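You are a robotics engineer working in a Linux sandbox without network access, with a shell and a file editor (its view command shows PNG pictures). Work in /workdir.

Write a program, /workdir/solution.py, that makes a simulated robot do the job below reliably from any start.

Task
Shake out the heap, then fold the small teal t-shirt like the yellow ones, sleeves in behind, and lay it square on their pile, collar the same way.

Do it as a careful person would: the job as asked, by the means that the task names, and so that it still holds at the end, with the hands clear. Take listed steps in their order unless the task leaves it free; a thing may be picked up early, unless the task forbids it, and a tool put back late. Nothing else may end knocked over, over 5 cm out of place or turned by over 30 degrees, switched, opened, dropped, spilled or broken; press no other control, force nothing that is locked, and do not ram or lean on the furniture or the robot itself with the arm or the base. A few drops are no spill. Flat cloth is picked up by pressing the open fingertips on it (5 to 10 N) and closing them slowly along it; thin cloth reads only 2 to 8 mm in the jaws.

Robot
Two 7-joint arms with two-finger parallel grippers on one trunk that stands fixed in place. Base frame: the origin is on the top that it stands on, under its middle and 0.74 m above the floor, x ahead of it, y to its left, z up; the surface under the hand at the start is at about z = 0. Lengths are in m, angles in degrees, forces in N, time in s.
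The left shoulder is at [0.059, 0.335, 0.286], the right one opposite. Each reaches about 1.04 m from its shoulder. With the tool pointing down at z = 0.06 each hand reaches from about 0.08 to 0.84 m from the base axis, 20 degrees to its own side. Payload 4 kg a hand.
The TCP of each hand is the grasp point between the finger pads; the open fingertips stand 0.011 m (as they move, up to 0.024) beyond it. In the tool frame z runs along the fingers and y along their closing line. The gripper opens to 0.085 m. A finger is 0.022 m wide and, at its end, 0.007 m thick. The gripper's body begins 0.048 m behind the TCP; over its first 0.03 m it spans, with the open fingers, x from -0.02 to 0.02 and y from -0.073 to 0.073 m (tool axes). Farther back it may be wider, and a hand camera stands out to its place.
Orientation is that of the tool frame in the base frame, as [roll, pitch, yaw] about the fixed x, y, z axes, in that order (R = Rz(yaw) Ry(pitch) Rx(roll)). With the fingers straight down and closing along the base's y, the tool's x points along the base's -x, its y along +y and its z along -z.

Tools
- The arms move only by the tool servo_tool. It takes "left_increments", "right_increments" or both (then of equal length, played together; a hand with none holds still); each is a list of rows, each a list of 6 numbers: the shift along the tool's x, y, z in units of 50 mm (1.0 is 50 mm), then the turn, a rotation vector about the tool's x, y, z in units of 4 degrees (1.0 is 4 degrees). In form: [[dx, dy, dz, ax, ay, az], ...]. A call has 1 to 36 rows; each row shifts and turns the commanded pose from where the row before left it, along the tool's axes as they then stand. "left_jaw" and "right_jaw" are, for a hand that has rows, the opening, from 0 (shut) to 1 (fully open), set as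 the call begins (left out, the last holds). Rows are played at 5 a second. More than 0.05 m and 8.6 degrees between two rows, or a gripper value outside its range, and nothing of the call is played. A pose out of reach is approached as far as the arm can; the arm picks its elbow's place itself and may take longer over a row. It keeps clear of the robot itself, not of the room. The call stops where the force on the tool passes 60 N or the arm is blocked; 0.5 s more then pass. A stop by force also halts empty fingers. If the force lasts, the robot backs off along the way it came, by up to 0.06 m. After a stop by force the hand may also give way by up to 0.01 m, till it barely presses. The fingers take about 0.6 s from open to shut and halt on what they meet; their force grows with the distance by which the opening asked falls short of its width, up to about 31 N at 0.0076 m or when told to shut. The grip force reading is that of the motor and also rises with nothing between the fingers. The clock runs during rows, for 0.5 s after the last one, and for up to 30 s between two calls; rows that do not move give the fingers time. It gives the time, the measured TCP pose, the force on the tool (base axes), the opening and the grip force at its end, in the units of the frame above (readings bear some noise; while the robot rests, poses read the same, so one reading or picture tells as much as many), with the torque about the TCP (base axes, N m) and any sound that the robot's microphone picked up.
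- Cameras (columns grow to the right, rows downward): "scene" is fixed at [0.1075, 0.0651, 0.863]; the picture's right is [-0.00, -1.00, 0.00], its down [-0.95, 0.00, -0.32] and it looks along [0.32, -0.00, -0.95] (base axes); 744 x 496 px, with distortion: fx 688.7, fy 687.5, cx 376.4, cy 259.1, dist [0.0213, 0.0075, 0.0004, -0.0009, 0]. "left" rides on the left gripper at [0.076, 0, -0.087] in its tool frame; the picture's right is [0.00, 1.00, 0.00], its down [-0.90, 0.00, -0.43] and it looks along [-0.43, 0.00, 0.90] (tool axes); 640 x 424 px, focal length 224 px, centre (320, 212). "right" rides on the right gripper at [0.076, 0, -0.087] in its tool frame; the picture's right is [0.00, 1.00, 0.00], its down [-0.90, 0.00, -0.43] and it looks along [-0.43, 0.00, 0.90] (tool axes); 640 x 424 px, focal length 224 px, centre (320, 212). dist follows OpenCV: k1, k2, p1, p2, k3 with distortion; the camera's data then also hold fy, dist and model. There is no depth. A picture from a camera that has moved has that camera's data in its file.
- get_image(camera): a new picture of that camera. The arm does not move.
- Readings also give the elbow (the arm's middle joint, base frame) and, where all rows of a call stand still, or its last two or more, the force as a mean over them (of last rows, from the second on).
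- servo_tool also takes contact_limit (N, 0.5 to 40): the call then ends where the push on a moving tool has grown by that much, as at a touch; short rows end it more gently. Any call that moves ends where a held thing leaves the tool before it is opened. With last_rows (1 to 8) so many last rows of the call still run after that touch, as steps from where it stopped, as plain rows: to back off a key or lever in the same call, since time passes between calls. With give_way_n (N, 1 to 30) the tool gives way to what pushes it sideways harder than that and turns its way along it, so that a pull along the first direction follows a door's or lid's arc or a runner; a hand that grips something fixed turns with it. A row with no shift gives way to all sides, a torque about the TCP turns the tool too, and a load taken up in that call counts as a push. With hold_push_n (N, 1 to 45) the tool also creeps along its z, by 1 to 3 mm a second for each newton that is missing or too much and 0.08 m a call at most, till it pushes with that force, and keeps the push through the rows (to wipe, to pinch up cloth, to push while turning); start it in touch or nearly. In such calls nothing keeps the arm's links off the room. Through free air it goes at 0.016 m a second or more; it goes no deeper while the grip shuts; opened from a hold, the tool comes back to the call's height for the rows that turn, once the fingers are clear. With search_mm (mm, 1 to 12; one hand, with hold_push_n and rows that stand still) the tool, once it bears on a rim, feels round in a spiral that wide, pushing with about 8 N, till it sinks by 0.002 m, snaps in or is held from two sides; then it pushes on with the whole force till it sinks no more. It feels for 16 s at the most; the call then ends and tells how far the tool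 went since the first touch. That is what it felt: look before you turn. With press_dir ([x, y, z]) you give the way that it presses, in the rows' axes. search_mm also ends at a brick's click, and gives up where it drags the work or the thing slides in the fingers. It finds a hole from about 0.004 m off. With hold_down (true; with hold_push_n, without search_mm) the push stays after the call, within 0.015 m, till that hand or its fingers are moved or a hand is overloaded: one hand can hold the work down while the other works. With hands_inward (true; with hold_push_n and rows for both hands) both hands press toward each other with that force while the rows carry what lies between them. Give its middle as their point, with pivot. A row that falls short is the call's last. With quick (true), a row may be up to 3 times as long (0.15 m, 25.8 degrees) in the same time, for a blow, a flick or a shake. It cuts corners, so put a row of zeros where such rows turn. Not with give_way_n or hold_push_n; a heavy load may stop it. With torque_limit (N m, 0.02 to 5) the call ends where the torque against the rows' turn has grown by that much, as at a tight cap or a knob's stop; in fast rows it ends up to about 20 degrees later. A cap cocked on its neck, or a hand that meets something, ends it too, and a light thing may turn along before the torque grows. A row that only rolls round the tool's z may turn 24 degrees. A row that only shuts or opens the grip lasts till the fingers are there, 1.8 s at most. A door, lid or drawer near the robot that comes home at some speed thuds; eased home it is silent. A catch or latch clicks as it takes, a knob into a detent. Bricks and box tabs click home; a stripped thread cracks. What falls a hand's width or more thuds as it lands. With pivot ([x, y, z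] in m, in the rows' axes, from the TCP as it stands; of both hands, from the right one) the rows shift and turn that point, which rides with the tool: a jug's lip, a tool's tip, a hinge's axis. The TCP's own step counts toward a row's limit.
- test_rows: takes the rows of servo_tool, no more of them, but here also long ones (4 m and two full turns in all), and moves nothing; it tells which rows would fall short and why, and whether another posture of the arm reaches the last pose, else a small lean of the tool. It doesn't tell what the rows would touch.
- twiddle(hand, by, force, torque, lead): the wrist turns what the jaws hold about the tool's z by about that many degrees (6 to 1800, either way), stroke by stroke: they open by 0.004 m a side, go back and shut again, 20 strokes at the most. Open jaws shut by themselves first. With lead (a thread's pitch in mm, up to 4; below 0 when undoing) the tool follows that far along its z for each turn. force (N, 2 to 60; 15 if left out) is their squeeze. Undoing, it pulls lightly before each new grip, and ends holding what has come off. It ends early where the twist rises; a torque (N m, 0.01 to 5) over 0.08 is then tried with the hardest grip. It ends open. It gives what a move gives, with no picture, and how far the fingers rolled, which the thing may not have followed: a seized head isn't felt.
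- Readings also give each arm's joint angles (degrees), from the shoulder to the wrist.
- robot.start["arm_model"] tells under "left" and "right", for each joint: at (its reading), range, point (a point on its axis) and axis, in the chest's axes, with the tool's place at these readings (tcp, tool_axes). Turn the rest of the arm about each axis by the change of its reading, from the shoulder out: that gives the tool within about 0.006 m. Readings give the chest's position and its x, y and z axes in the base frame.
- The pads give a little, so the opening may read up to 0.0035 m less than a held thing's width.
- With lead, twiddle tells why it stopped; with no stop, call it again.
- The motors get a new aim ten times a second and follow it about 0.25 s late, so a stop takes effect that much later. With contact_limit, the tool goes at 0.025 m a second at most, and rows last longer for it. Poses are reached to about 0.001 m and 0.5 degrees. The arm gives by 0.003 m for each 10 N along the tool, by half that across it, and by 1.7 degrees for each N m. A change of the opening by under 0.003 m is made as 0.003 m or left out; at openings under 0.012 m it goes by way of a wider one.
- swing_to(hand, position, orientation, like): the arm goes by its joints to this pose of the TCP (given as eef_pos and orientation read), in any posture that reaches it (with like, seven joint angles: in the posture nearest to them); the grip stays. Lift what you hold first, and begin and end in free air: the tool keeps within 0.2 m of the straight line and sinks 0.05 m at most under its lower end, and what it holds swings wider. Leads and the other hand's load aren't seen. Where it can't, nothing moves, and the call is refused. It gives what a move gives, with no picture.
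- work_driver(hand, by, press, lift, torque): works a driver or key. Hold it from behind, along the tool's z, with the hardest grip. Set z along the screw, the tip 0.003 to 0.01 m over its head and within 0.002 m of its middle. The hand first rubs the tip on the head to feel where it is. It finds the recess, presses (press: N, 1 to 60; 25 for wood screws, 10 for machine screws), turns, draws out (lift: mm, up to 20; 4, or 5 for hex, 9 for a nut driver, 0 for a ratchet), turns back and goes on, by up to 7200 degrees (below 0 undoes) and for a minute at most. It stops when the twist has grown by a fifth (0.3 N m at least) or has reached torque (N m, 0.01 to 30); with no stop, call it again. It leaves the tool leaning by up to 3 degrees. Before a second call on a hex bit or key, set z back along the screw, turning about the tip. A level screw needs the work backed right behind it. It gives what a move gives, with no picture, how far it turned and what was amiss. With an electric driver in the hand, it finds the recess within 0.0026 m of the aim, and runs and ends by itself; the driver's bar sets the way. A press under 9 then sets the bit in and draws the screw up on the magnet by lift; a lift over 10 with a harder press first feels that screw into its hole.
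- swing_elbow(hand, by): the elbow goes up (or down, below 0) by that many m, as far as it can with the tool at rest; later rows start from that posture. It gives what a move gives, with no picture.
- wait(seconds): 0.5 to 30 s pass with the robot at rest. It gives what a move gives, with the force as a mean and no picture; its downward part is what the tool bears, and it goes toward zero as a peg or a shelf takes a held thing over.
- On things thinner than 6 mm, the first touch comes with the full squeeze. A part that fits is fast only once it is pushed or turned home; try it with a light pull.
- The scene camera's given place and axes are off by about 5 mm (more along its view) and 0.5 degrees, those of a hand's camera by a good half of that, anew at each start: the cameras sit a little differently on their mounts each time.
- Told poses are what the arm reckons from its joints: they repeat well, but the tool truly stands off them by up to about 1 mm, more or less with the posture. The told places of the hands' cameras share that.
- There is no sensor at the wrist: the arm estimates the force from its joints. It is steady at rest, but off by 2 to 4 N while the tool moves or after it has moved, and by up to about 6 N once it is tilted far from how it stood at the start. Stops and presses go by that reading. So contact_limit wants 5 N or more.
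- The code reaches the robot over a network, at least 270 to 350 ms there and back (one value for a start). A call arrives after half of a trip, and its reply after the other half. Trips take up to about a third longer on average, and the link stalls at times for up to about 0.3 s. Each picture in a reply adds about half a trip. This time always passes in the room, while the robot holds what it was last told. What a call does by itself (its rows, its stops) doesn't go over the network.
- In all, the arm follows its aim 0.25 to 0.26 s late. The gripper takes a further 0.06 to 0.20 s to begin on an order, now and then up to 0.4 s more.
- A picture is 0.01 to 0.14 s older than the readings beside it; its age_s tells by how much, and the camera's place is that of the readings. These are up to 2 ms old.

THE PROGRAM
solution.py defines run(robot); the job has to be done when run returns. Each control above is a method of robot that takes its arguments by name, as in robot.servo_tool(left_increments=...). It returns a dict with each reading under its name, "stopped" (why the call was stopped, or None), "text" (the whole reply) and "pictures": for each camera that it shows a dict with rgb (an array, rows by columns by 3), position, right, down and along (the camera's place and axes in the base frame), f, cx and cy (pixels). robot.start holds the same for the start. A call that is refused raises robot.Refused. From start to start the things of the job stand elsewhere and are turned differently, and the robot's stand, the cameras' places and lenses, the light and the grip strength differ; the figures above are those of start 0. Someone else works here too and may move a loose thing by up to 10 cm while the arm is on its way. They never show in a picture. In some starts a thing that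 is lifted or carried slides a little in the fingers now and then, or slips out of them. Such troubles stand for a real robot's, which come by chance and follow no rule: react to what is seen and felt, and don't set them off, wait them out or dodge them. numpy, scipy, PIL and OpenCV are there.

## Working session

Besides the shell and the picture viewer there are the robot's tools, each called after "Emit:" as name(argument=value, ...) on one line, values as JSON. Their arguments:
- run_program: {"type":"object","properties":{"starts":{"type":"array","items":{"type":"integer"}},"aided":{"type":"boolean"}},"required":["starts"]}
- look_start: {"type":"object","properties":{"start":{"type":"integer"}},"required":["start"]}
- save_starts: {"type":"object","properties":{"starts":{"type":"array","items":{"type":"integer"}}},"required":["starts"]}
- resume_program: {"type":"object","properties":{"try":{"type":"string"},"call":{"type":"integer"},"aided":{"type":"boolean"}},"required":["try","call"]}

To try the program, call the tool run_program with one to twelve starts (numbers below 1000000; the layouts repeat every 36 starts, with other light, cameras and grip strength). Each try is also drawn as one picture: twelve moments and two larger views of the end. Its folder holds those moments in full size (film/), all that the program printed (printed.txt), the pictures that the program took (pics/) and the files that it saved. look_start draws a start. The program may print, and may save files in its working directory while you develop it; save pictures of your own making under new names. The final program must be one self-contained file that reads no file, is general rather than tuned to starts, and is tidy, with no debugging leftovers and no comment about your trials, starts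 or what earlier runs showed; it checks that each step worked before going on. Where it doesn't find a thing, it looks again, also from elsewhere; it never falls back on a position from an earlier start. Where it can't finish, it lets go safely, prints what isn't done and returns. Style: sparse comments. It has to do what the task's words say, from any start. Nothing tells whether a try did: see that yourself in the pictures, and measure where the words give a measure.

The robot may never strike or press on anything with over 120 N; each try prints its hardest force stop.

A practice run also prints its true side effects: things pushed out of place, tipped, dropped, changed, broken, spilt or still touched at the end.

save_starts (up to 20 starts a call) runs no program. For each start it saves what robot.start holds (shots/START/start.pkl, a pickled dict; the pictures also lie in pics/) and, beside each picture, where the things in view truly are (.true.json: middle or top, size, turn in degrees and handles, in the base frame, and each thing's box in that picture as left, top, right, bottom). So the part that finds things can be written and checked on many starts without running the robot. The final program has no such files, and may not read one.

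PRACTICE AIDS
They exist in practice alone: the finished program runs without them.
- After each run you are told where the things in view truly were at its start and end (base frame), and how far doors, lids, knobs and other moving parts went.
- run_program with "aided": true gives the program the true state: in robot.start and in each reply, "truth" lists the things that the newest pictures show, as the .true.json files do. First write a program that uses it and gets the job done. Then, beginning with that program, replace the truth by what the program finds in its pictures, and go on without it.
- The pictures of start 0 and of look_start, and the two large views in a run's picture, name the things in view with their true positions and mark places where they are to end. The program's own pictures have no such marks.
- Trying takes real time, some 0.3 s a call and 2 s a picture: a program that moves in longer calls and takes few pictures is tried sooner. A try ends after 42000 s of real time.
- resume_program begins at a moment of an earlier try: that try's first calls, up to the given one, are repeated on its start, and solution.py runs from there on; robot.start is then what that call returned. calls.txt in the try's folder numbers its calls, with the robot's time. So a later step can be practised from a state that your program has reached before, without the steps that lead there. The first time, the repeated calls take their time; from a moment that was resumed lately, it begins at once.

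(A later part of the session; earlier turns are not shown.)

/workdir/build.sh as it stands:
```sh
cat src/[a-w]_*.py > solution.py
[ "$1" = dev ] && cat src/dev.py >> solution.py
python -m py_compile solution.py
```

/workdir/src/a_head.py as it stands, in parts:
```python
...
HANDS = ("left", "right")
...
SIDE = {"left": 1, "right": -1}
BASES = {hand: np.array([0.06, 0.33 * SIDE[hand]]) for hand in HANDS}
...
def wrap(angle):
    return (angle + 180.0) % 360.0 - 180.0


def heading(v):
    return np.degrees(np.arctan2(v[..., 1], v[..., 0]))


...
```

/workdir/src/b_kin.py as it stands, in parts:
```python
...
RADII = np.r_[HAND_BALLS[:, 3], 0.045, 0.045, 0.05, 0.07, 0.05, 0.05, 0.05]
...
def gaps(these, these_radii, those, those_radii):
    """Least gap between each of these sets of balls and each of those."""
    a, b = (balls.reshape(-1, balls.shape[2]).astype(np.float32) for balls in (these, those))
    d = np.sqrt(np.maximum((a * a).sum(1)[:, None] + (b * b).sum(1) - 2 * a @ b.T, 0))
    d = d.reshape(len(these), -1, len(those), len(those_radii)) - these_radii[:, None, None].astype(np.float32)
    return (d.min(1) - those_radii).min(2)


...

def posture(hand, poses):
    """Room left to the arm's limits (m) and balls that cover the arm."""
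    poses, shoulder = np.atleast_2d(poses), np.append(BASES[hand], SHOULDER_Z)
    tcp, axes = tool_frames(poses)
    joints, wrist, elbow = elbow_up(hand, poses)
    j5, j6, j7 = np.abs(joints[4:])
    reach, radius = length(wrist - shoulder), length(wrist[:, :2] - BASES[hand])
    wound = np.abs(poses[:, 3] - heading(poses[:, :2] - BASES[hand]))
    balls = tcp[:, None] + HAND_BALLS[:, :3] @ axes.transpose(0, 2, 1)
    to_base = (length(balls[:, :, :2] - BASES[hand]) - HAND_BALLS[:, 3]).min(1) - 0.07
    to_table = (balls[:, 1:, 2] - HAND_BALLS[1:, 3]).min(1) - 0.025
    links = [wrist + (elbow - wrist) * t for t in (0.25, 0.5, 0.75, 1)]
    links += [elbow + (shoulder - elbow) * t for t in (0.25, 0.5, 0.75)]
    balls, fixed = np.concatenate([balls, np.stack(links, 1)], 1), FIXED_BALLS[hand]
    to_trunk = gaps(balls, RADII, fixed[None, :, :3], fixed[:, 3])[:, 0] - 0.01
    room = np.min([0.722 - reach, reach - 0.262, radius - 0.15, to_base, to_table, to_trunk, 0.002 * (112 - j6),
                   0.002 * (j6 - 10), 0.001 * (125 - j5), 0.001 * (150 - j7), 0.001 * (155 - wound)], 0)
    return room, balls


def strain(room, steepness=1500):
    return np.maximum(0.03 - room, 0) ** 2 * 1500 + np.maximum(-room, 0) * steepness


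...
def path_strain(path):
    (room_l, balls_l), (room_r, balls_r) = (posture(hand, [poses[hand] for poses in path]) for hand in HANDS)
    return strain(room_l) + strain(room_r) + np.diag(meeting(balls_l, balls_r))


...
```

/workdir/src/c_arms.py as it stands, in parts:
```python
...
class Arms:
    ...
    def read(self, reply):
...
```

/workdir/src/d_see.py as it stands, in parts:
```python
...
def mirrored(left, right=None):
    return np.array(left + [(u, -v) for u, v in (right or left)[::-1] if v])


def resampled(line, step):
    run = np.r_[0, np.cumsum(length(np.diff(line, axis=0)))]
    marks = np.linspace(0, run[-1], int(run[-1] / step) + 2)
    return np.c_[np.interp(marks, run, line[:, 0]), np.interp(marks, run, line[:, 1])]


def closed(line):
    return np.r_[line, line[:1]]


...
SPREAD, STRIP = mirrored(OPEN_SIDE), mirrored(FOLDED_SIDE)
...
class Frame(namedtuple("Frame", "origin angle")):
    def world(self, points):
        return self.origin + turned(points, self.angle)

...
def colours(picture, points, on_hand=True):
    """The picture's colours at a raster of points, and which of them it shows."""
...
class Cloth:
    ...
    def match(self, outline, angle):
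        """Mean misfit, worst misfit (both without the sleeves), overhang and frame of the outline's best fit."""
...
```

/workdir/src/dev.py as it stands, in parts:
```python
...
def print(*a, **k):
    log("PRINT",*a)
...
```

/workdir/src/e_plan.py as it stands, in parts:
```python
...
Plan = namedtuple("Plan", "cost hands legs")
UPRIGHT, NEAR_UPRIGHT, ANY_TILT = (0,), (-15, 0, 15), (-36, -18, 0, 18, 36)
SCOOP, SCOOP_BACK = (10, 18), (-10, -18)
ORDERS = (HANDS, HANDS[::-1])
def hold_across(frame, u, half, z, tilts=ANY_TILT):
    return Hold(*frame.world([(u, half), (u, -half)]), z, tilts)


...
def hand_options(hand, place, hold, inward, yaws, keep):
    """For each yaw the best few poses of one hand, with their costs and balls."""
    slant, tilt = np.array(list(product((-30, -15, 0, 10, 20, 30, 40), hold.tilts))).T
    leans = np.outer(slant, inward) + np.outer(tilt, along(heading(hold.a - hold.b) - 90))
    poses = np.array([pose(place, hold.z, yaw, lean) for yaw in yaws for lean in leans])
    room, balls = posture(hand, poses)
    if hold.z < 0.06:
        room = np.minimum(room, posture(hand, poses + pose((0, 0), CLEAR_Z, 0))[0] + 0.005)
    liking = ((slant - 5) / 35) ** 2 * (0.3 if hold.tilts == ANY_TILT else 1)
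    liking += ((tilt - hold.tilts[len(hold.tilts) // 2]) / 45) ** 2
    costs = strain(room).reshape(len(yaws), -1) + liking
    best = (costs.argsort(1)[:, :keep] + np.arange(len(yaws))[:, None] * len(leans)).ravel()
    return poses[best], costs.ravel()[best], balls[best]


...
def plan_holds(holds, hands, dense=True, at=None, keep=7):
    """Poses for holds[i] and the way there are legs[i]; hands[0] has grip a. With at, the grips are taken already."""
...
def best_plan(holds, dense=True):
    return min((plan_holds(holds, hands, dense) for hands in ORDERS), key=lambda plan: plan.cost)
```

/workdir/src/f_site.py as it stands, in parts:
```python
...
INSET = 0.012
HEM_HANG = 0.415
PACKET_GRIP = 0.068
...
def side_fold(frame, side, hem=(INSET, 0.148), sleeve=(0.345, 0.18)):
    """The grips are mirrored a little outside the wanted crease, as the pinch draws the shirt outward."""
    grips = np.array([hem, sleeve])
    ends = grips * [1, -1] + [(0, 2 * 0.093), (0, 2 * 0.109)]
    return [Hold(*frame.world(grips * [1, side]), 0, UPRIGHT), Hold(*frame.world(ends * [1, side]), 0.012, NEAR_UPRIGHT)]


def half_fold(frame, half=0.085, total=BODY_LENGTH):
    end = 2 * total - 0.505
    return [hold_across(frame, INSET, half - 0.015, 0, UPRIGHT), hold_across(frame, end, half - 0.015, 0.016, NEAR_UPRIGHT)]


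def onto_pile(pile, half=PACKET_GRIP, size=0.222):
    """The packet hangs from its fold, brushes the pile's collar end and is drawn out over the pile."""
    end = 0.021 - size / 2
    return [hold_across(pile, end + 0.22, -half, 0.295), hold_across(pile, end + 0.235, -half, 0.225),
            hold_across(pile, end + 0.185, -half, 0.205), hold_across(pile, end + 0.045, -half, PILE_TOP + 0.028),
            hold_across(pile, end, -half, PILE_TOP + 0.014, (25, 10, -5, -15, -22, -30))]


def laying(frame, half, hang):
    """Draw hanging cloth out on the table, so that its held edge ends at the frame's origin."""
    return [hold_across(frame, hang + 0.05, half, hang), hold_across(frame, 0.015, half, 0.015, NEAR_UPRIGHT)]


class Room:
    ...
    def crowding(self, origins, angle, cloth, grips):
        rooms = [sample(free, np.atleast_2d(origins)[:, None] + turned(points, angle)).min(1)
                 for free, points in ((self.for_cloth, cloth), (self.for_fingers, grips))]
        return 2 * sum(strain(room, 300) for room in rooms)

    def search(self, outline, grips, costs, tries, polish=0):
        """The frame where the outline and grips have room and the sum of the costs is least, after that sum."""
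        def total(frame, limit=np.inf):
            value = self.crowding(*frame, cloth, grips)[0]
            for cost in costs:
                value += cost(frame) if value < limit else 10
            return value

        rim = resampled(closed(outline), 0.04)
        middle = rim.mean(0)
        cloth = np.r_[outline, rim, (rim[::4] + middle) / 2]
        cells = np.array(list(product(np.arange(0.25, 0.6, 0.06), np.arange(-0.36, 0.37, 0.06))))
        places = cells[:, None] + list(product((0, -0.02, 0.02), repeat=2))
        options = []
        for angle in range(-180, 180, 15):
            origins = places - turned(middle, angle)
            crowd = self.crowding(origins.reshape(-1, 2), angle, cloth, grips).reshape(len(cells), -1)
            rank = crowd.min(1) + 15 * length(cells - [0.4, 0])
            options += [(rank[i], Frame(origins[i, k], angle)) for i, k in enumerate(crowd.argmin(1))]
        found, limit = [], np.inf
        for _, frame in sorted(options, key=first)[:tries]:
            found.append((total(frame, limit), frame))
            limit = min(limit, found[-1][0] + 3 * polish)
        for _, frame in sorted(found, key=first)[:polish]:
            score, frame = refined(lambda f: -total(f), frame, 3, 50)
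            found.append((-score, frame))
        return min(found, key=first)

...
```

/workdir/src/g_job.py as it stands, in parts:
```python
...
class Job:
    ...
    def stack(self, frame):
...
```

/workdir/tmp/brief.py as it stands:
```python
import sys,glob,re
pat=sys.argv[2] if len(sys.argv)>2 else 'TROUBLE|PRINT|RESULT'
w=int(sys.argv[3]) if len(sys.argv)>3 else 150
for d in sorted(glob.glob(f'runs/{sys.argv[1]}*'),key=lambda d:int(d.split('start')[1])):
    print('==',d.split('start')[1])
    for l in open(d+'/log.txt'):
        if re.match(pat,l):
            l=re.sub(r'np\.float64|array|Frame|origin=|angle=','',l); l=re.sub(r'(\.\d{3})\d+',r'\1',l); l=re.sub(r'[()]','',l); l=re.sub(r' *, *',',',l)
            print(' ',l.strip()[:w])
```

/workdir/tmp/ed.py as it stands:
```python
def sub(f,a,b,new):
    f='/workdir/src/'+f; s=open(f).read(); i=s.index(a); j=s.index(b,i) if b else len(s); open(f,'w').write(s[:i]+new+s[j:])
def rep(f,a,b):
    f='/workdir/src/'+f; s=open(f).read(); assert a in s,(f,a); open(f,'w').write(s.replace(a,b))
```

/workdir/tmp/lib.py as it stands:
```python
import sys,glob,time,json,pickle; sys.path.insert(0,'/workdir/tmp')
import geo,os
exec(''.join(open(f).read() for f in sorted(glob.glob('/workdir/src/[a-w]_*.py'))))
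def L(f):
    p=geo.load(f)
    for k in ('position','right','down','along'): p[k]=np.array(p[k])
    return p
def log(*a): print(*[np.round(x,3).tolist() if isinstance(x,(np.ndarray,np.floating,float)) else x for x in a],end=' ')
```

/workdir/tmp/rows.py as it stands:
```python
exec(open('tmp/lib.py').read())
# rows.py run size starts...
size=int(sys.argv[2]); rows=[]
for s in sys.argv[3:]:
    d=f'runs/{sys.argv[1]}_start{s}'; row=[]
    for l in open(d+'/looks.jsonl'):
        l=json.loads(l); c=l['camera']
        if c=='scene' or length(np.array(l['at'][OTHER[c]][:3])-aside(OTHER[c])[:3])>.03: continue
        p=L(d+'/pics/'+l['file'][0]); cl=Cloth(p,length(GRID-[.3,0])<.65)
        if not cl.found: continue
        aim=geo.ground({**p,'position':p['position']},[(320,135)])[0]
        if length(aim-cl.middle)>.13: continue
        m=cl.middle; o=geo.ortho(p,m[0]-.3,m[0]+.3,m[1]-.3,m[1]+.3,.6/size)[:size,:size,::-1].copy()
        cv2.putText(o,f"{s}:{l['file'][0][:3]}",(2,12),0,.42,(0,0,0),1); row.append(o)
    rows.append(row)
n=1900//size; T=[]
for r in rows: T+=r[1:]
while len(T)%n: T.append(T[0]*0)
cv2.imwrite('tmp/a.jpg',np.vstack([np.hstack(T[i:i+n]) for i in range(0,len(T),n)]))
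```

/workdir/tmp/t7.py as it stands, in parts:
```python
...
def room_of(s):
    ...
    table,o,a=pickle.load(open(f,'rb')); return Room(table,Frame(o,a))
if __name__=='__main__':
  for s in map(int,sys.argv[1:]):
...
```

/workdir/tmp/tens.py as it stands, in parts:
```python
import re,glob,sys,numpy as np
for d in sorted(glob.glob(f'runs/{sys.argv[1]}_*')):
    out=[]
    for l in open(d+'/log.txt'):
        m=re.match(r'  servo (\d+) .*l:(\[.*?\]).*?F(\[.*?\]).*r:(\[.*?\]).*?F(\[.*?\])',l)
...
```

View /workdir/tmp/a.jpg

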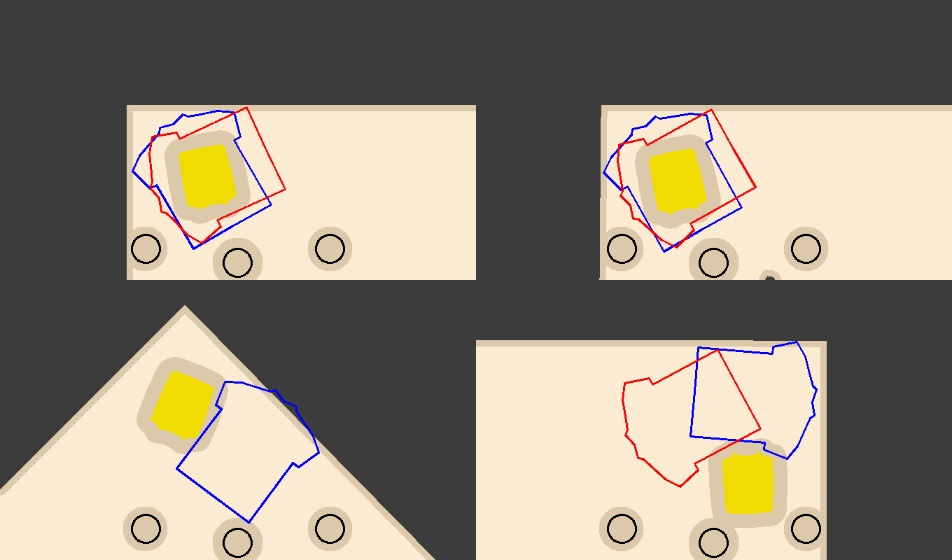

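```bash
cd /workdir && python - <<'E'
exec(open('tmp/ed.py').read())
rep('f_site.py','cloth = np.r_[outline, rim, (rim[::4] + middle) / 2]','cloth = np.r_[outline, rim, (rim[::4] + middle) / 2, [middle]]')
rep('f_site.py','2 * sum(strain(room, 300) for room in rooms)','2 * sum(strain(room, 750) for room in rooms)')
E
(python tmp/t7.py 7 5 > tmp/o1 &  python tmp/t7.py 11 9 > tmp/o2; wait); cat tmp/o1 tmp/o2; python - <<'E'
exec(open('/workdir/tmp/t7.py').read().split("if __name__")[0])
r=room_of(7); print(r.pile)
for x,y,a in ((.36,.02,-90),(.36,-.02,-90),(.37,-.05,-95),(.33,-.02,-80),(.36,-.36,90),(.36,-.33,80),(.54,-.1,180),(.53,-.08,-170),(.15,-.14,0)):
    f=Frame(np.array([x,y]),a); rim=resampled(closed(SPREAD),.04)
    parts=[r.crowding(*f,rim,mirrored([(0.345, 0.175), (INSET, 0.148), (0.005, 0.07)]))[0]]+[plan_holds(laying(f,.148,HEM_HANG),hands,False).cost for hands in ORDERS]+[best_plan(half_fold(f),False).cost,best_plan([hold_across(f,.21,PACKET_GRIP,.01,SCOOP)]+onto_pile(r.pile)[1::3],False).cost,best_plan(side_fold(f,1),False).cost,best_plan(side_fold(f,-1),False).cost]
    print(x,y,a,np.round(parts))
E
```

```text
 7  81.2 (0.07 -0.07  -33) crowd 13.5  3  5 41  1 17 | 109.2 (0.39 -0.15  105) crowd 104.1  1  2  2  1  0 22s
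 5  12.4 (0.19  0.10  -41) crowd  5.2  2  1  1  1  2 |  33.6 (0.35  0.12 -113) crowd 12.5  1  2  1  1 16 12s
11  72.7 (0.18 -0.22   16) crowd 26.4  1  7  2  1 37 |  91.6 (0.31 -0.40   79) crowd  4.1  3 76  2  6  0 20s
 9   8.3 (0.21  0.12  -42) crowd  3.0  2  1  1  1  2 |  23.4 (0.21  0.12  -45) crowd  3.3 16  1  1  1  2 12s
Frame(origin=array([0.311, 0.108]), angle=192.0)
0.36 0.02 -90 [155.  50.  23.  12.  16.   0.  58.]
0.36 -0.02 -90 [ 29. 105.  82.  21.  19.   0.   6.]
0.37 -0.05 -95 [  1. 137. 110.  21.  19.   0.   6.]
0.33 -0.02 -80 [ 22. 112.  85.  15.  19.   0.   1.]
0.36 -0.36 90 [133.  15.   2.  37.   2.   7.   0.]
0.36 -0.33 80 [286.   2.   2.  27.   2.   5.   0.]
0.54 -0.1 180 [173.  68.  23.   3.  63.  30.   0.]
0.53 -0.08 -170 [ 82.  55.  54.  19. 102.  30.   0.]
0.15 -0.14 0 [ 45.   2. 108.  90.   4.   0.  22.]
```

```bash
cd /workdir && python - <<'E'
exec(open('tmp/ed.py').read())
rep('e_plan.py','(0,), (-15, 0, 15), (-36, -18, 0, 18, 36)','(0,), (-30, -15, 0, 15, 30), (-68, -52, -36, -18, 0, 18, 36, 52, 68)')
rep('e_plan.py','SCOOP, SCOOP_BACK = (10, 18), (-10, -18)','SCOOP, SCOOP_BACK = (10, 18, 26), (-10, -18, -26)')
rep('e_plan.py','''    liking = ((slant - 5) / 35) ** 2 * (0.3 if hold.tilts == ANY_TILT else 1)
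    liking += ((tilt - hold.tilts[len(hold.tilts) // 2]) / 45) ** 2''','''    liking = ((slant - 5) / 35) ** 2 + ((tilt - np.median(hold.tilts)) / 25) ** 2
    liking *= 0.3 if hold.tilts == ANY_TILT else 1''')
E
cat > tmp/t9.py <<'E'
exec(open('/workdir/tmp/t7.py').read().split("if __name__")[0])
r=room_of(7); print(r.pile)
for x,y,a in ((.36,-.02,-90),(.37,-.05,-95),(.33,-.04,-80),(.3,-.06,-70),(.36,-.36,90),(.18,-.22,16),(.15,-.17,0)):
    f=Frame(np.array([x,y]),a); rim=resampled(closed(SPREAD),.04)
    parts=[r.crowding(*f,rim,mirrored([(0.345, 0.175), (INSET, 0.148), (0.005, 0.07)]))[0]]+[plan_holds(laying(f,.148,HEM_HANG),hands,False).cost for hands in ORDERS]+[best_plan(half_fold(f),False).cost,best_plan([hold_across(f,.21,PACKET_GRIP,.01,SCOOP)]+onto_pile(r.pile)[1::3],False).cost,best_plan(side_fold(f,1),False).cost,best_plan(side_fold(f,-1),False).cost]
    print(x,y,a,np.round(parts))
E
python tmp/t9.py; (python tmp/t7.py 7 1 > tmp/o1 &  python tmp/t7.py 11 21 > tmp/o2; wait); cat tmp/o1 tmp/o2
```

```text
Frame(origin=array([0.311, 0.108]), angle=192.0)
0.36 -0.02 -90 [29.  2.  8.  3. 18.  0.  7.]
0.37 -0.05 -95 [ 1.  3. 12.  4. 19.  0.  7.]
0.33 -0.04 -80 [22.  3.  8.  3. 19.  0.  1.]
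0.3 -0.06 -70 [80.  3. 14.  3. 19.  0.  0.]
0.36 -0.36 90 [133.  12.   3.  37.   2.   7.   0.]
0.18 -0.22 16 [71.  1. 12.  7.  2.  1. 43.]
0.15 -0.17 0 [  4.   2.  35. 118.   3.   0.  37.]
 7  25.8 (0.31 -0.05  -82) crowd  0.2  3  3 19  0  1 |  29.9 (0.30 -0.05  -78) crowd  0.5  6  3 19  0  1 18s
 1  24.6 (0.56  0.06  -95) crowd  3.0  3  3 14  0  0 |  21.8 (0.56  0.04  -98) crowd  3.8  2  3 12  0  0 37s
11  27.5 (0.29 -0.03  -77) crowd  0.3  2  3 21  0  1 |  31.5 (0.28 -0.04  -76) crowd  0.2  6  3 21  0  1 19s
21  21.1 (0.55  0.02 -100) crowd  2.9  4  4 10  0  0 |  17.3 (0.56  0.01 -104) crowd  3.7  2  4  7  1  0 33s
```

```bash
cd /workdir && cat > tmp/t9.py <<'E'
exec(open('/workdir/tmp/t7.py').read().split("if __name__")[0])
src=open('src/b_kin.py').read(); src=src[src.index('def posture'):src.index('def strain')].replace('def posture','def terms').replace('room = np.min([','room = np.stack([')
exec(src)
N='far near rad base table trunk j6hi j6lo j5 j7 wound'.split()
def show(p):
    o=''
    for h in HANDS:
        t,b=terms(h,p[h]); o+='%s %s %s %.3f | '%(np.round(p[h][:3],2).tolist(),p[h][3:].astype(int).tolist(),N[t[:,0].argmin()],t.min())
    l,r=[posture(h,p[h])[1] for h in HANDS]
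    print(o,'gap %.3f over %.3f'%(gaps(l,RADII,r,RADII)[0,0],min(gaps(a[:,9:,:2],RADII[9:],b[:,:,:2],RADII)[0,0] for a,b in((l,r),(r,l)))),'c %.1f'%path_strain([p])[0])
if __name__=='__main__':
  for s,f in ((7,(.31,-.05,-82)),(1,(.56,.04,-98)),(15,(.3,-.18,49))):
    r=room_of(s); f=Frame(np.array(f[:2]),f[2]); print(s,r.pile)
    pl=best_plan([hold_across(f,.21,PACKET_GRIP,.01,SCOOP)]+onto_pile(r.pile)[1::3])
    for leg in pl.legs: show(leg[-1])
E
python tmp/t9.py
```

```text
7 Frame(origin=array([0.311, 0.108]), angle=192.0)
[0.41, -0.25, 0.01] [7, -17, -20] table 0.030 | [0.27, -0.27, 0.01] [8, 3, -25] near 0.022 |  gap 0.015 over 0.067 c 0.7
[0.16, 0.14, 0.22] [102, -13, -23] wound -0.010 | [0.18, 0.01, 0.22] [102, -2, 9] j6lo 0.088 |  gap 0.038 over 0.176 c 17.2
[0.38, 0.19, 0.06] [102, -10, -22] wound 0.030 | [0.41, 0.06, 0.06] [102, -6, 8] j6lo 0.078 |  gap 0.032 over 0.127 c 0.0
1 Frame(origin=array([ 0.227, -0.124]), angle=2.0)
[0.46, -0.16, 0.01] [-8, 6, -27] j6lo 0.020 | [0.6, -0.18, 0.01] [-8, -11, -8] table 0.040 |  gap 0.013 over -0.035 c 8.4
[0.37, -0.05, 0.22] [-88, 0, -19] j6lo 0.081 | [0.37, -0.19, 0.22] [-88, -18, 9] wound 0.043 |  gap 0.036 over 0.106 c 0.0
[0.13, -0.06, 0.06] [-88, 5, -9] trunk 0.003 | [0.14, -0.2, 0.06] [-88, -24, 0] wound 0.007 |  gap 0.017 over 0.044 c 2.3
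15 Frame(origin=array([0.183, 0.158]), angle=240.0)
[0.39, 0.02, 0.01] [-41, 19, 7] table 0.032 | [0.49, -0.07, 0.01] [-41, -8, 20] table 0.037 |  gap 0.030 over 0.084 c 0.0
[0.05, 0.07, 0.22] [-30, -9, -15] trunk 0.027 | [0.17, -0.0, 0.22] [-30, -25, 14] wound 0.053 |  gap 0.041 over 0.173 c 0.0
[0.17, 0.27, 0.06] [-30, -27, -18] near 0.005 | [0.29, 0.2, 0.06] [-30, -19, 5] wound 0.058 |  gap 0.000 over 0.050 c 9.8
```

```bash
cd /workdir && python - <<'E'
exec(open('tmp/ed.py').read())
rep('b_kin.py','''    j5, j6, j7 = np.abs(joints[4:])
''','''    wound = SIDE[hand] * (heading(poses[:, :2] - BASES[hand]) - poses[:, 3])
    j5, j6, j7 = np.abs([joints[4], joints[5], wound + wrap(joints[6] - wound)])
''')
rep('b_kin.py','''    wound = np.abs(poses[:, 3] - heading(poses[:, :2] - BASES[hand]))
''','')
rep('b_kin.py','0.001 * (150 - j7), 0.001 * (155 - wound)]','0.001 * (155 - j7)]')
E
sh build.sh dev; python tmp/t9.py;  python -m cProfile -s tottime tmp/t7.py 7 | head -22
```

```text
7 Frame(origin=array([0.311, 0.108]), angle=192.0)
[0.41, -0.25, 0.01] [7, -17, -20] table 0.030 | [0.27, -0.27, 0.01] [8, 3, -25] near 0.022 |  gap 0.015 over 0.067 c 0.7
[0.16, 0.14, 0.22] [102, -13, -23] base 0.028 | [0.18, 0.01, 0.22] [102, -2, 9] j6lo 0.088 |  gap 0.038 over 0.176 c 0.0
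[0.38, 0.19, 0.06] [102, -10, -22] j6lo 0.069 | [0.41, 0.06, 0.06] [102, -6, 8] j6lo 0.078 |  gap 0.032 over 0.127 c 0.0
1 Frame(origin=array([ 0.227, -0.124]), angle=2.0)
[0.46, -0.16, 0.01] [-8, 6, -27] j6lo 0.020 | [0.6, -0.18, 0.01] [-8, -11, -8] table 0.040 |  gap 0.013 over -0.035 c 8.4
[0.37, -0.05, 0.22] [-88, 0, -19] j6lo 0.081 | [0.37, -0.19, 0.22] [-88, -18, 9] j7 0.059 |  gap 0.036 over 0.106 c 0.0
[0.13, -0.06, 0.06] [-88, 5, -9] trunk 0.003 | [0.14, -0.2, 0.06] [-88, -24, 0] near 0.009 |  gap 0.017 over 0.044 c 2.2
15 Frame(origin=array([0.183, 0.158]), angle=240.0)
[0.39, 0.02, 0.01] [-221, 24, 13] table 0.022 | [0.49, -0.07, 0.01] [-41, 0, 14] table 0.040 |  gap 0.056 over 0.054 c 0.1
[0.05, 0.07, 0.22] [-210, 0, 0] trunk 0.003 | [0.17, -0.0, 0.22] [-30, -17, 9] j7 0.082 |  gap 0.053 over 0.157 c 1.1
[0.17, 0.27, 0.06] [-210, -13, 36] j7 0.011 | [0.29, 0.2, 0.06] [-30, -19, 5] j7 0.079 |  gap 0.007 over -0.022 c 3.9
 7   8.7 (0.31 -0.05  -82) crowd  0.2  3  3  2  0  1 |  12.8 (0.30 -0.05  -78) crowd  0.5  6  3  2  0  1 20s
         18510206 function calls (18486508 primitive calls) in 20.642 seconds

   Ordered by: internal time

   ncalls  tottime  percall  cumtime  percall filename:lineno(function)
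   502664    2.092    0.000    2.092    0.000 {method 'reduce' of 'numpy.ufunc' objects}
    34136    1.968    0.000    3.491    0.000 <string>:99(gaps)
    37564    1.457    0.000    2.685    0.000 <string>:82(tool_frames)
    18782    1.420    0.000   14.502    0.001 <string>:129(posture)
   112692    1.268    0.000    4.494    0.000 numeric.py:1556(cross)
   680360    1.118    0.000    1.789    0.000 numeric.py:1420(normalize_axis_tuple)
   641514    0.861    0.000    1.161    0.000 <string>:62(pose)
    18782    0.830    0.000    8.255    0.000 <string>:107(elbow_up)
   150880    0.814    0.000    0.951    0.000 shape_base.py:380(stack)
   340180    0.769    0.000    2.907    0.000 numeric.py:1482(moveaxis)
    10236    0.684    0.000   17.259    0.002 <string>:636(hand_options)
   690953    0.494    0.000    0.494    0.000 {built-in method numpy.array}
   141763    0.473    0.000    0.964    0.000 _linalg.py:2623(norm)
    75128    0.367    0.000    3.629    0.000 <string>:109(angle)
2855613/2854287    0.297    0.000    0.297    0.000 {built-in method builtins.len}
   327822    0.238    0.000    0.238    0.000 {method 'astype' of 'numpy.ndarray' objects}
```

Emit:
run_program(starts=[60,61,62,63,64,65,66,67,68,69,70,71], aided=true)

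```text
start 60: the program ran to its end; ended at 270 s after 120 calls; force stops 0; side effects: none; picture: runs/018_start60/film.png
truly, at the start (base frame, m): small teal t-shirt middle [0.339, -0.046, 0.031], its own corners (two of the hem, then the upper outer ends) [[0.372, -0.045, 0.008], [0.35, -0.031, 0.001], [0.308, 0.053, 0.001], [0.335, -0.15, 0.002]], the middle of its top edge [0.292, -0.05, 0.002], 21% lying open; folded yellow t-shirt middle [0.396, 0.226, 0.031], turned 102.0 degrees; folded yellow t-shirt middle [0.394, 0.228, 0.01], turned 99.0 degrees
truly, at the end (base frame, m): small teal t-shirt middle [0.409, 0.224, 0.057], its own corners (two of the hem, then the upper outer ends) [[0.352, 0.199, 0.048], [0.347, 0.256, 0.057], [0.356, 0.285, 0.06], [0.349, 0.154, 0.045]], the middle of its top edge [0.282, 0.198, 0.04], 28% lying open; folded yellow t-shirt middle [0.396, 0.226, 0.031], turned 102.0 degrees; folded yellow t-shirt middle [0.394, 0.228, 0.01], turned 99.0 degrees

start 61: the program ran to its end; ended at 295 s after 131 calls; force stops 0; side effects: none; picture: runs/018_start61/film.png
truly, at the start (base frame, m): small teal t-shirt middle [0.392, -0.064, 0.031], its own corners (two of the hem, then the upper outer ends) [[0.424, -0.052, 0.008], [0.398, -0.046, 0.001], [0.331, 0.02, 0.001], [0.423, -0.163, 0.002]], the middle of its top edge [0.349, -0.083, 0.002], 22% lying open; folded yellow t-shirt middle [0.374, 0.251, 0.031], turned 79.0 degrees; folded yellow t-shirt middle [0.377, 0.262, 0.01], turned 76.0 degrees
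truly, at the end (base frame, m): small teal t-shirt middle [0.382, 0.254, 0.056], its own corners (two of the hem, then the upper outer ends) [[0.305, 0.25, 0.044], [0.322, 0.3, 0.054], [0.381, 0.281, 0.065], [0.35, 0.235, 0.062]], the middle of its top edge [0.261, 0.29, 0.04], 28% lying open; folded yellow t-shirt middle [0.374, 0.251, 0.031], turned 79.0 degrees; folded yellow t-shirt middle [0.377, 0.262, 0.01], turned 76.0 degrees

start 62: the program ran to its end; ended at 382 s after 190 calls; force stops 0; side effects: none; picture: runs/018_start62/film.png
truly, at the start (base frame, m): small teal t-shirt middle [0.318, -0.055, 0.031], its own corners (two of the hem, then the upper outer ends) [[0.344, -0.077, 0.008], [0.337, -0.051, 0.001], [0.365, 0.038, 0.001], [0.244, -0.127, 0.002]], the middle of its top edge [0.282, -0.024, 0.002], 21% lying open; folded yellow t-shirt middle [0.491, 0.213, 0.031], turned 37.0 degrees; folded yellow t-shirt middle [0.503, 0.221, 0.01], turned 34.0 degrees
truly, at the end (base frame, m): small teal t-shirt middle [0.5, 0.212, 0.057], its own corners (two of the hem, then the upper outer ends) [[0.445, 0.259, 0.049], [0.483, 0.278, 0.044], [0.522, 0.27, 0.065], [0.438, 0.199, 0.059]], the middle of its top edge [0.427, 0.313, 0.041], 27% lying open; folded yellow t-shirt middle [0.491, 0.213, 0.031], turned 37.0 degrees; folded yellow t-shirt middle [0.503, 0.221, 0.01], turned 34.0 degrees

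start 63: the program ran to its end; ended at 340 s after 158 calls; force stops 0; side effects: none; picture: runs/018_start63/film.png
truly, at the start (base frame, m): small teal t-shirt middle [0.371, 0.256, 0.031], its own corners (two of the hem, then the upper outer ends) [[0.404, 0.263, 0.008], [0.38, 0.273, 0.001], [0.325, 0.349, 0.001], [0.385, 0.153, 0.002]], the middle of its top edge [0.326, 0.245, 0.002], 22% lying open; folded yellow t-shirt middle [0.341, 0.555, 0.031], turned 118.0 degrees; folded yellow t-shirt middle [0.339, 0.567, 0.01], turned 116.0 degrees
truly, at the end (base frame, m): small teal t-shirt middle [0.354, 0.559, 0.056], its own corners (two of the hem, then the upper outer ends) [[0.327, 0.493, 0.049], [0.278, 0.554, 0.045], [0.319, 0.604, 0.063], [0.298, 0.528, 0.06]], the middle of its top edge [0.234, 0.507, 0.044], 30% lying open; folded yellow t-shirt middle [0.341, 0.555, 0.031], turned 118.0 degrees; folded yellow t-shirt middle [0.339, 0.567, 0.01], turned 116.0 degrees

start 64: the program ran to its end; ended at 284 s after 127 calls; force stops 0; side effects: none; picture: runs/018_start64/film.png
truly, at the start (base frame, m): small teal t-shirt middle [0.292, 0.099, 0.031], its own corners (two of the hem, then the upper outer ends) [[0.324, 0.109, 0.008], [0.299, 0.117, 0.001], [0.236, 0.186, 0.001], [0.317, -0.002, 0.002]], the middle of its top edge [0.248, 0.083, 0.002], 22% lying open; folded yellow t-shirt middle [0.343, 0.363, 0.031], turned 79.0 degrees; folded yellow t-shirt middle [0.347, 0.374, 0.01], turned 76.0 degrees
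truly, at the end (base frame, m): small teal t-shirt middle [0.348, 0.369, 0.056], its own corners (two of the hem, then the upper outer ends) [[0.253, 0.288, 0.043], [0.295, 0.457, 0.044], [0.3, 0.389, 0.053], [0.304, 0.396, 0.047]], the middle of its top edge [0.228, 0.375, 0.044], 31% lying open; folded yellow t-shirt middle [0.343, 0.363, 0.031], turned 79.0 degrees; folded yellow t-shirt middle [0.347, 0.374, 0.01], turned 76.0 degrees

start 65: the program ran to its end; ended at 291 s after 134 calls; force stops 0; side effects: none; picture: runs/018_start65/film.png
truly, at the start (base frame, m): small teal t-shirt middle [0.306, 0.288, 0.031], its own corners (two of the hem, then the upper outer ends) [[0.336, 0.303, 0.008], [0.31, 0.307, 0.001], [0.238, 0.367, 0.001], [0.344, 0.192, 0.002]], the middle of its top edge [0.264, 0.266, 0.002], 22% lying open; folded yellow t-shirt middle [0.305, 0.579, 0.031], turned 75.0 degrees; folded yellow t-shirt middle [0.309, 0.587, 0.01], turned 72.0 degrees
truly, at the end (base frame, m): small teal t-shirt middle [0.312, 0.586, 0.055], its own corners (two of the hem, then the upper outer ends) [[0.225, 0.575, 0.058], [0.271, 0.695, 0.031], [0.264, 0.622, 0.053], [0.257, 0.608, 0.048]], the middle of its top edge [0.193, 0.612, 0.044], 31% lying open; folded yellow t-shirt middle [0.305, 0.579, 0.031], turned 75.0 degrees; folded yellow t-shirt middle [0.309, 0.587, 0.01], turned 72.0 degrees

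start 66: the program ran to its end; ended at 318 s after 149 calls; force stops 0; side effects: none; picture: runs/018_start66/film.png
truly, at the start (base frame, m): small teal t-shirt middle [0.287, 0.115, 0.031], its own corners (two of the hem, then the upper outer ends) [[0.321, 0.121, 0.008], [0.296, 0.132, 0.001], [0.242, 0.208, 0.001], [0.3, 0.012, 0.002]], the middle of its top edge [0.242, 0.104, 0.002], 21% lying open; folded yellow t-shirt middle [0.277, 0.406, 0.031], turned 115.0 degrees; folded yellow t-shirt middle [0.275, 0.416, 0.01], turned 113.0 degrees
truly, at the end (base frame, m): small teal t-shirt middle [0.288, 0.414, 0.058], its own corners (two of the hem, then the upper outer ends) [[0.246, 0.346, 0.045], [0.206, 0.426, 0.057], [0.229, 0.389, 0.049], [0.282, 0.347, 0.059]], the middle of its top edge [0.173, 0.361, 0.043], 30% lying open; folded yellow t-shirt middle [0.277, 0.406, 0.031], turned 115.0 degrees; folded yellow t-shirt middle [0.275, 0.416, 0.01], turned 113.0 degrees

start 67: the program ran to its end; ended at 269 s after 121 calls; force stops 0; side effects: none; picture: runs/018_start67/film.png
truly, at the start (base frame, m): small teal t-shirt middle [0.381, 0.133, 0.031], its own corners (two of the hem, then the upper outer ends) [[0.41, 0.15, 0.008], [0.384, 0.152, 0.001], [0.308, 0.208, 0.001], [0.426, 0.04, 0.002]], the middle of its top edge [0.341, 0.109, 0.002], 21% lying open; folded yellow t-shirt middle [0.361, 0.451, 0.031], turned 117.0 degrees; folded yellow t-shirt middle [0.359, 0.462, 0.01], turned 115.0 degrees
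truly, at the end (base frame, m): small teal t-shirt middle [0.376, 0.462, 0.057], its own corners (two of the hem, then the upper outer ends) [[0.325, 0.399, 0.049], [0.276, 0.451, 0.048], [0.342, 0.503, 0.067], [0.376, 0.409, 0.064]], the middle of its top edge [0.276, 0.399, 0.043], 25% lying open; folded yellow t-shirt middle [0.361, 0.451, 0.031], turned 117.0 degrees; folded yellow t-shirt middle [0.359, 0.462, 0.01], turned 115.0 degrees

start 68: the program ran to its end; ended at 442 s after 209 calls; force stops 0; side effects: none; picture: runs/018_start68/film.png
truly, at the start (base frame, m): small teal t-shirt middle [0.216, -0.107, 0.031], its own corners (two of the hem, then the upper outer ends) [[0.244, -0.126, 0.008], [0.234, -0.102, 0.001], [0.251, -0.009, 0.001], [0.151, -0.188, 0.002]], the middle of its top edge [0.176, -0.082, 0.002], 22% lying open; folded yellow t-shirt middle [0.449, 0.114, 0.031], turned 64.0 degrees; folded yellow t-shirt middle [0.451, 0.119, 0.01], turned 61.0 degrees
truly, at the end (base frame, m): small teal t-shirt middle [0.465, 0.11, 0.056], its own corners (two of the hem, then the upper outer ends) [[0.364, 0.126, 0.047], [0.407, 0.204, 0.047], [0.408, 0.102, 0.067], [0.447, 0.147, 0.046]], the middle of its top edge [0.362, 0.149, 0.047], 27% lying open; folded yellow t-shirt middle [0.449, 0.114, 0.031], turned 64.0 degrees; folded yellow t-shirt middle [0.451, 0.119, 0.01], turned 61.0 degrees

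start 69: the program ran to its end; ended at 389 s after 179 calls; force stops 0; side effects: none; picture: runs/018_start69/film.png
truly, at the start (base frame, m): small teal t-shirt middle [0.261, -0.075, 0.031], its own corners (two of the hem, then the upper outer ends) [[0.286, -0.052, 0.008], [0.26, -0.056, 0.001], [0.174, -0.017, 0.001], [0.323, -0.157, 0.002]], the middle of its top edge [0.226, -0.107, 0.002], 21% lying open; folded yellow t-shirt middle [0.285, 0.234, 0.031], turned 61.0 degrees; folded yellow t-shirt middle [0.292, 0.236, 0.01], turned 59.0 degrees
truly, at the end (base frame, m): small teal t-shirt middle [0.3, 0.24, 0.058], its own corners (two of the hem, then the upper outer ends) [[0.25, 0.261, 0.053], [0.268, 0.323, 0.051], [0.315, 0.303, 0.052], [0.271, 0.223, 0.074]], the middle of its top edge [0.191, 0.304, 0.043], 28% lying open; folded yellow t-shirt middle [0.285, 0.234, 0.031], turned 61.0 degrees; folded yellow t-shirt middle [0.292, 0.236, 0.01], turned 59.0 degrees

start 70: the program ran to its end; ended at 335 s after 166 calls; force stops 0; side effects: none; picture: runs/018_start70/film.png
truly, at the start (base frame, m): small teal t-shirt middle [0.252, -0.145, 0.031], its own corners (two of the hem, then the upper outer ends) [[0.285, -0.143, 0.008], [0.263, -0.129, 0.001], [0.219, -0.046, 0.001], [0.25, -0.249, 0.002]], the middle of its top edge [0.205, -0.15, 0.002], 22% lying open; folded yellow t-shirt middle [0.3, 0.107, 0.031], turned 84.0 degrees; folded yellow t-shirt middle [0.302, 0.121, 0.01], turned 82.0 degrees
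truly, at the end (base frame, m): small teal t-shirt middle [0.299, 0.121, 0.053], its own corners (two of the hem, then the upper outer ends) [[0.188, 0.038, 0.054], [0.241, 0.2, 0.051], [0.263, 0.162, 0.055], [0.239, 0.129, 0.053]], the middle of its top edge [0.179, 0.12, 0.041], 33% lying open; folded yellow t-shirt middle [0.3, 0.107, 0.031], turned 84.0 degrees; folded yellow t-shirt middle [0.302, 0.121, 0.01], turned 82.0 degrees

start 71: the program ran to its end; ended at 284 s after 135 calls; force stops 0; side effects: none; picture: runs/018_start71/film.png
truly, at the start (base frame, m): small teal t-shirt middle [0.446, 0.004, 0.031], its own corners (two of the hem, then the upper outer ends) [[0.479, 0.007, 0.008], [0.456, 0.02, 0.001], [0.409, 0.101, 0.001], [0.449, -0.1, 0.002]], the middle of its top edge [0.399, -0.003, 0.002], 21% lying open; folded yellow t-shirt middle [0.405, 0.28, 0.031], turned 82.0 degrees; folded yellow t-shirt middle [0.408, 0.294, 0.01], turned 79.0 degrees
truly, at the end (base frame, m): small teal t-shirt middle [0.426, 0.275, 0.059], its own corners (two of the hem, then the upper outer ends) [[0.326, 0.273, 0.053], [0.341, 0.317, 0.061], [0.398, 0.324, 0.063], [0.433, 0.245, 0.069]], the middle of its top edge [0.315, 0.269, 0.046], 23% lying open; folded yellow t-shirt middle [0.405, 0.28, 0.031], turned 82.0 degrees; folded yellow t-shirt middle [0.408, 0.294, 0.01], turned 79.0 degrees
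```

```bash
cd /workdir; python tmp/brief.py 018; python tmp/rows.py 018 170 60 61 62 63 64 65 66 67 68 69 70 71
```

```text
== 60
  RESULT [-0.124,-0.087] [0.111,0.088] 0.038 True 0.005,0.017,0.019 [-0.002,0.002] -1.199
== 61
  RESULT [-0.115,-0.102] [0.118,0.083] 0.038 True 0.004,0.015,0.012 [0.006,-0.006] -3.86
== 62
  RESULT [-0.116,-0.102] [0.12,0.082] 0.038 True 0.005,0.016,0.014 [0.006,-0.011] -2.909
== 63
  RESULT [-0.121,-0.092] [0.116,0.103] 0.042 True 0.005,0.019,0.022 [-0.001,0.005] 1.07
== 64
  RESULT [-0.11,-0.109] [0.115,0.11] 0.043 True 0.007,0.034,0.032 [0.007,-0.015] 0.075
== 65
  RESULT [-0.118,-0.121] [0.121,0.093] 0.045 True 0.008,0.032,0.030 [0.004,0.001] 1.557
== 66
  RESULT [-0.118,-0.104] [0.118,0.093] 0.042 True 0.005,0.014,0.011 [0.006,-0.006] -2.729
== 67
  RESULT [-0.12,-0.088] [0.105,0.086] 0.036 True 0.004,0.017,0.008 [-0.005,0.001] 2.679
== 68
  TROUBLE a hand fell short of its aim
  RESULT [-0.123,-0.105] [0.099,0.092] 0.04 True 0.003,0.014,0.012 [-0.008,-0.004] -1.002
== 69
  RESULT [-0.117,-0.111] [0.122,0.078] 0.039 True 0.003,0.018,0.014 [0.006,-0.016] -3.811
== 70
  RESULT [-0.114,-0.122] [0.123,0.098] 0.046 True 0.009,0.040,0.040 [0.004,-0.026] -6.611
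== 71
  RESULT [-0.124,-0.085] [0.089,0.086] 0.033 True 0.006,0.020,0.001 [-0.009,0.006] -0.599Traceback (most recent call last):
  File "/workdir/tmp/rows.py", line 9, in <module>
    p=L(d+'/pics/'+l['file'][0]); cl=Cloth(p,length(GRID-[.3,0])<.65)
                                     ~~~~~^^^^^^^^^^^^^^^^^^^^^^^^^^^
  File "<string>", line 512, in __init__
KeyError: 0
```

View /workdir/tmp/a.jpg

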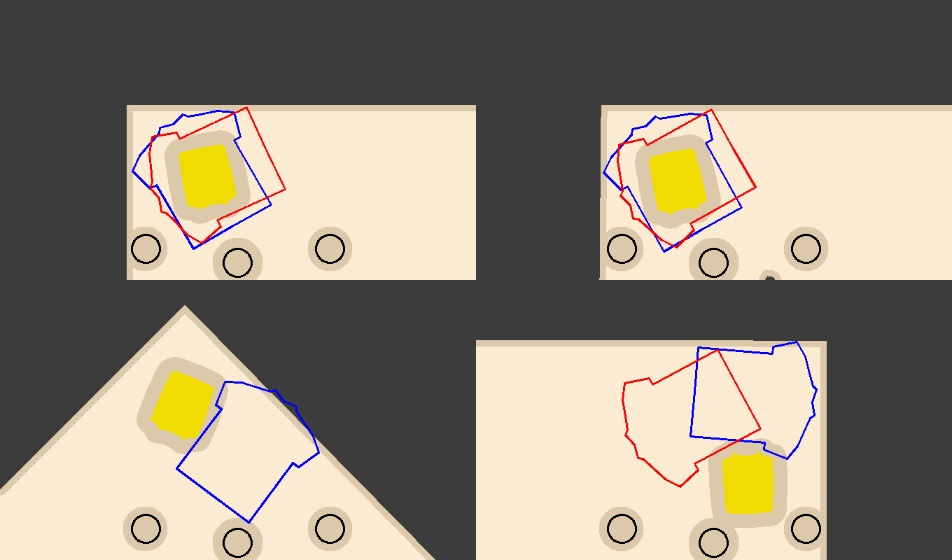

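```bash
cd /workdir && sed -i 's/Cloth(p,/Cloth([p],/' tmp/rows.py && cat > tmp/st.py <<'E'
exec(open('tmp/lib.py').read())
import re
# st.py run px_per_m kinds(e.g. h2 3 R) starts
def fr(l):
    m=re.search(r'origin=array\((\[.*?\])\), angle=(?:np.float64\()?([-\d.e]+)',l); return Frame(np.array(eval(m[1])),float(m[2]))
def cut(p,f,u0,u1,hv,k,z):
    u,v=np.meshgrid(u1-np.arange(int((u1-u0)*k))/k,hv-np.arange(int(2*hv*k))/k,indexing='ij')
    w=f.world(np.dstack([u,v])); return colours(p,np.dstack([w,0*u+z]))[0].astype(np.uint8)[:,:,::-1].copy()
def tiles(d,k,kinds):
    T=[]; pics=[]; s=d.split('start')[1]; looks=[json.loads(l) for l in open(d+'/looks.jsonl')]
    for l in open(d+'/log.txt'):
        m=re.match(r"  look \w+ \['(.*?)'",l)
        if m: pics.append(m[1]); continue
        if l.startswith('pile'): pile=fr(l)
        kind='h' if l.startswith('hem') else l[6] if l.startswith('stage') else 'R' if l.startswith('RESULT') else None
        if not kind or kind not in kinds: continue
        p=L(d+'/pics/'+pics[-1])
        if kind in 'h01': o=cut(p,fr(l),-.03,.47,.25,k,.005)
        elif kind=='2': o=cut(p,fr(l),-.03,.47,.125,k,.005)
        elif kind=='3': o=cut(p,fr(l),.18,.47,.13,k,.01)
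        else:
            ts=[t for x in looks for t in x['truth'] if 'yellow' in t['name'] and t['centre'][2]>.02]
            if ts: pile=Frame(np.array(ts[-1]['centre'][:2]),ts[-1]['yaw']+90)
            o=cut(p,pile,-.145,.145,.13,k,.05)
            cv2.rectangle(o,(int((.13-.0945)*k),int((.145-.1145)*k)),(int((.13+.0945)*k),int((.145+.1145)*k)),(0,0,255),1)
        cv2.putText(o,f"{s}:{pics[-1][:3]}",(2,11),0,.38,(0,0,0),1); T.append(o)
    return T
def sheet(T,W=1900):
    rows=[[]]
    for t in T:
        if sum(x.shape[1] for x in rows[-1])+t.shape[1]>W: rows.append([])
        rows[-1].append(t)
    W=max(sum(x.shape[1] for x in r) for r in rows); R=[]
    for r in rows:
        h=max(x.shape[0] for x in r); a=np.hstack([np.pad(x,((0,h-x.shape[0]),(0,0),(0,0))) for x in r]); R.append(np.pad(a,((0,0),(0,W-a.shape[1]),(0,0))))
    cv2.imwrite('tmp/a.jpg',np.vstack(R))
if __name__=='__main__':
    ds=[f'runs/{sys.argv[1]}_start{s}' for s in sys.argv[4:]] or sorted(glob.glob(f'runs/{sys.argv[1]}_*'),key=lambda d:int(d.split('start')[1]))
    sheet(sum((tiles(d,float(sys.argv[2]),sys.argv[3]) for d in ds),[]))
E
python tmp/st.py 018 900 3R
```

```text
(no output)
```

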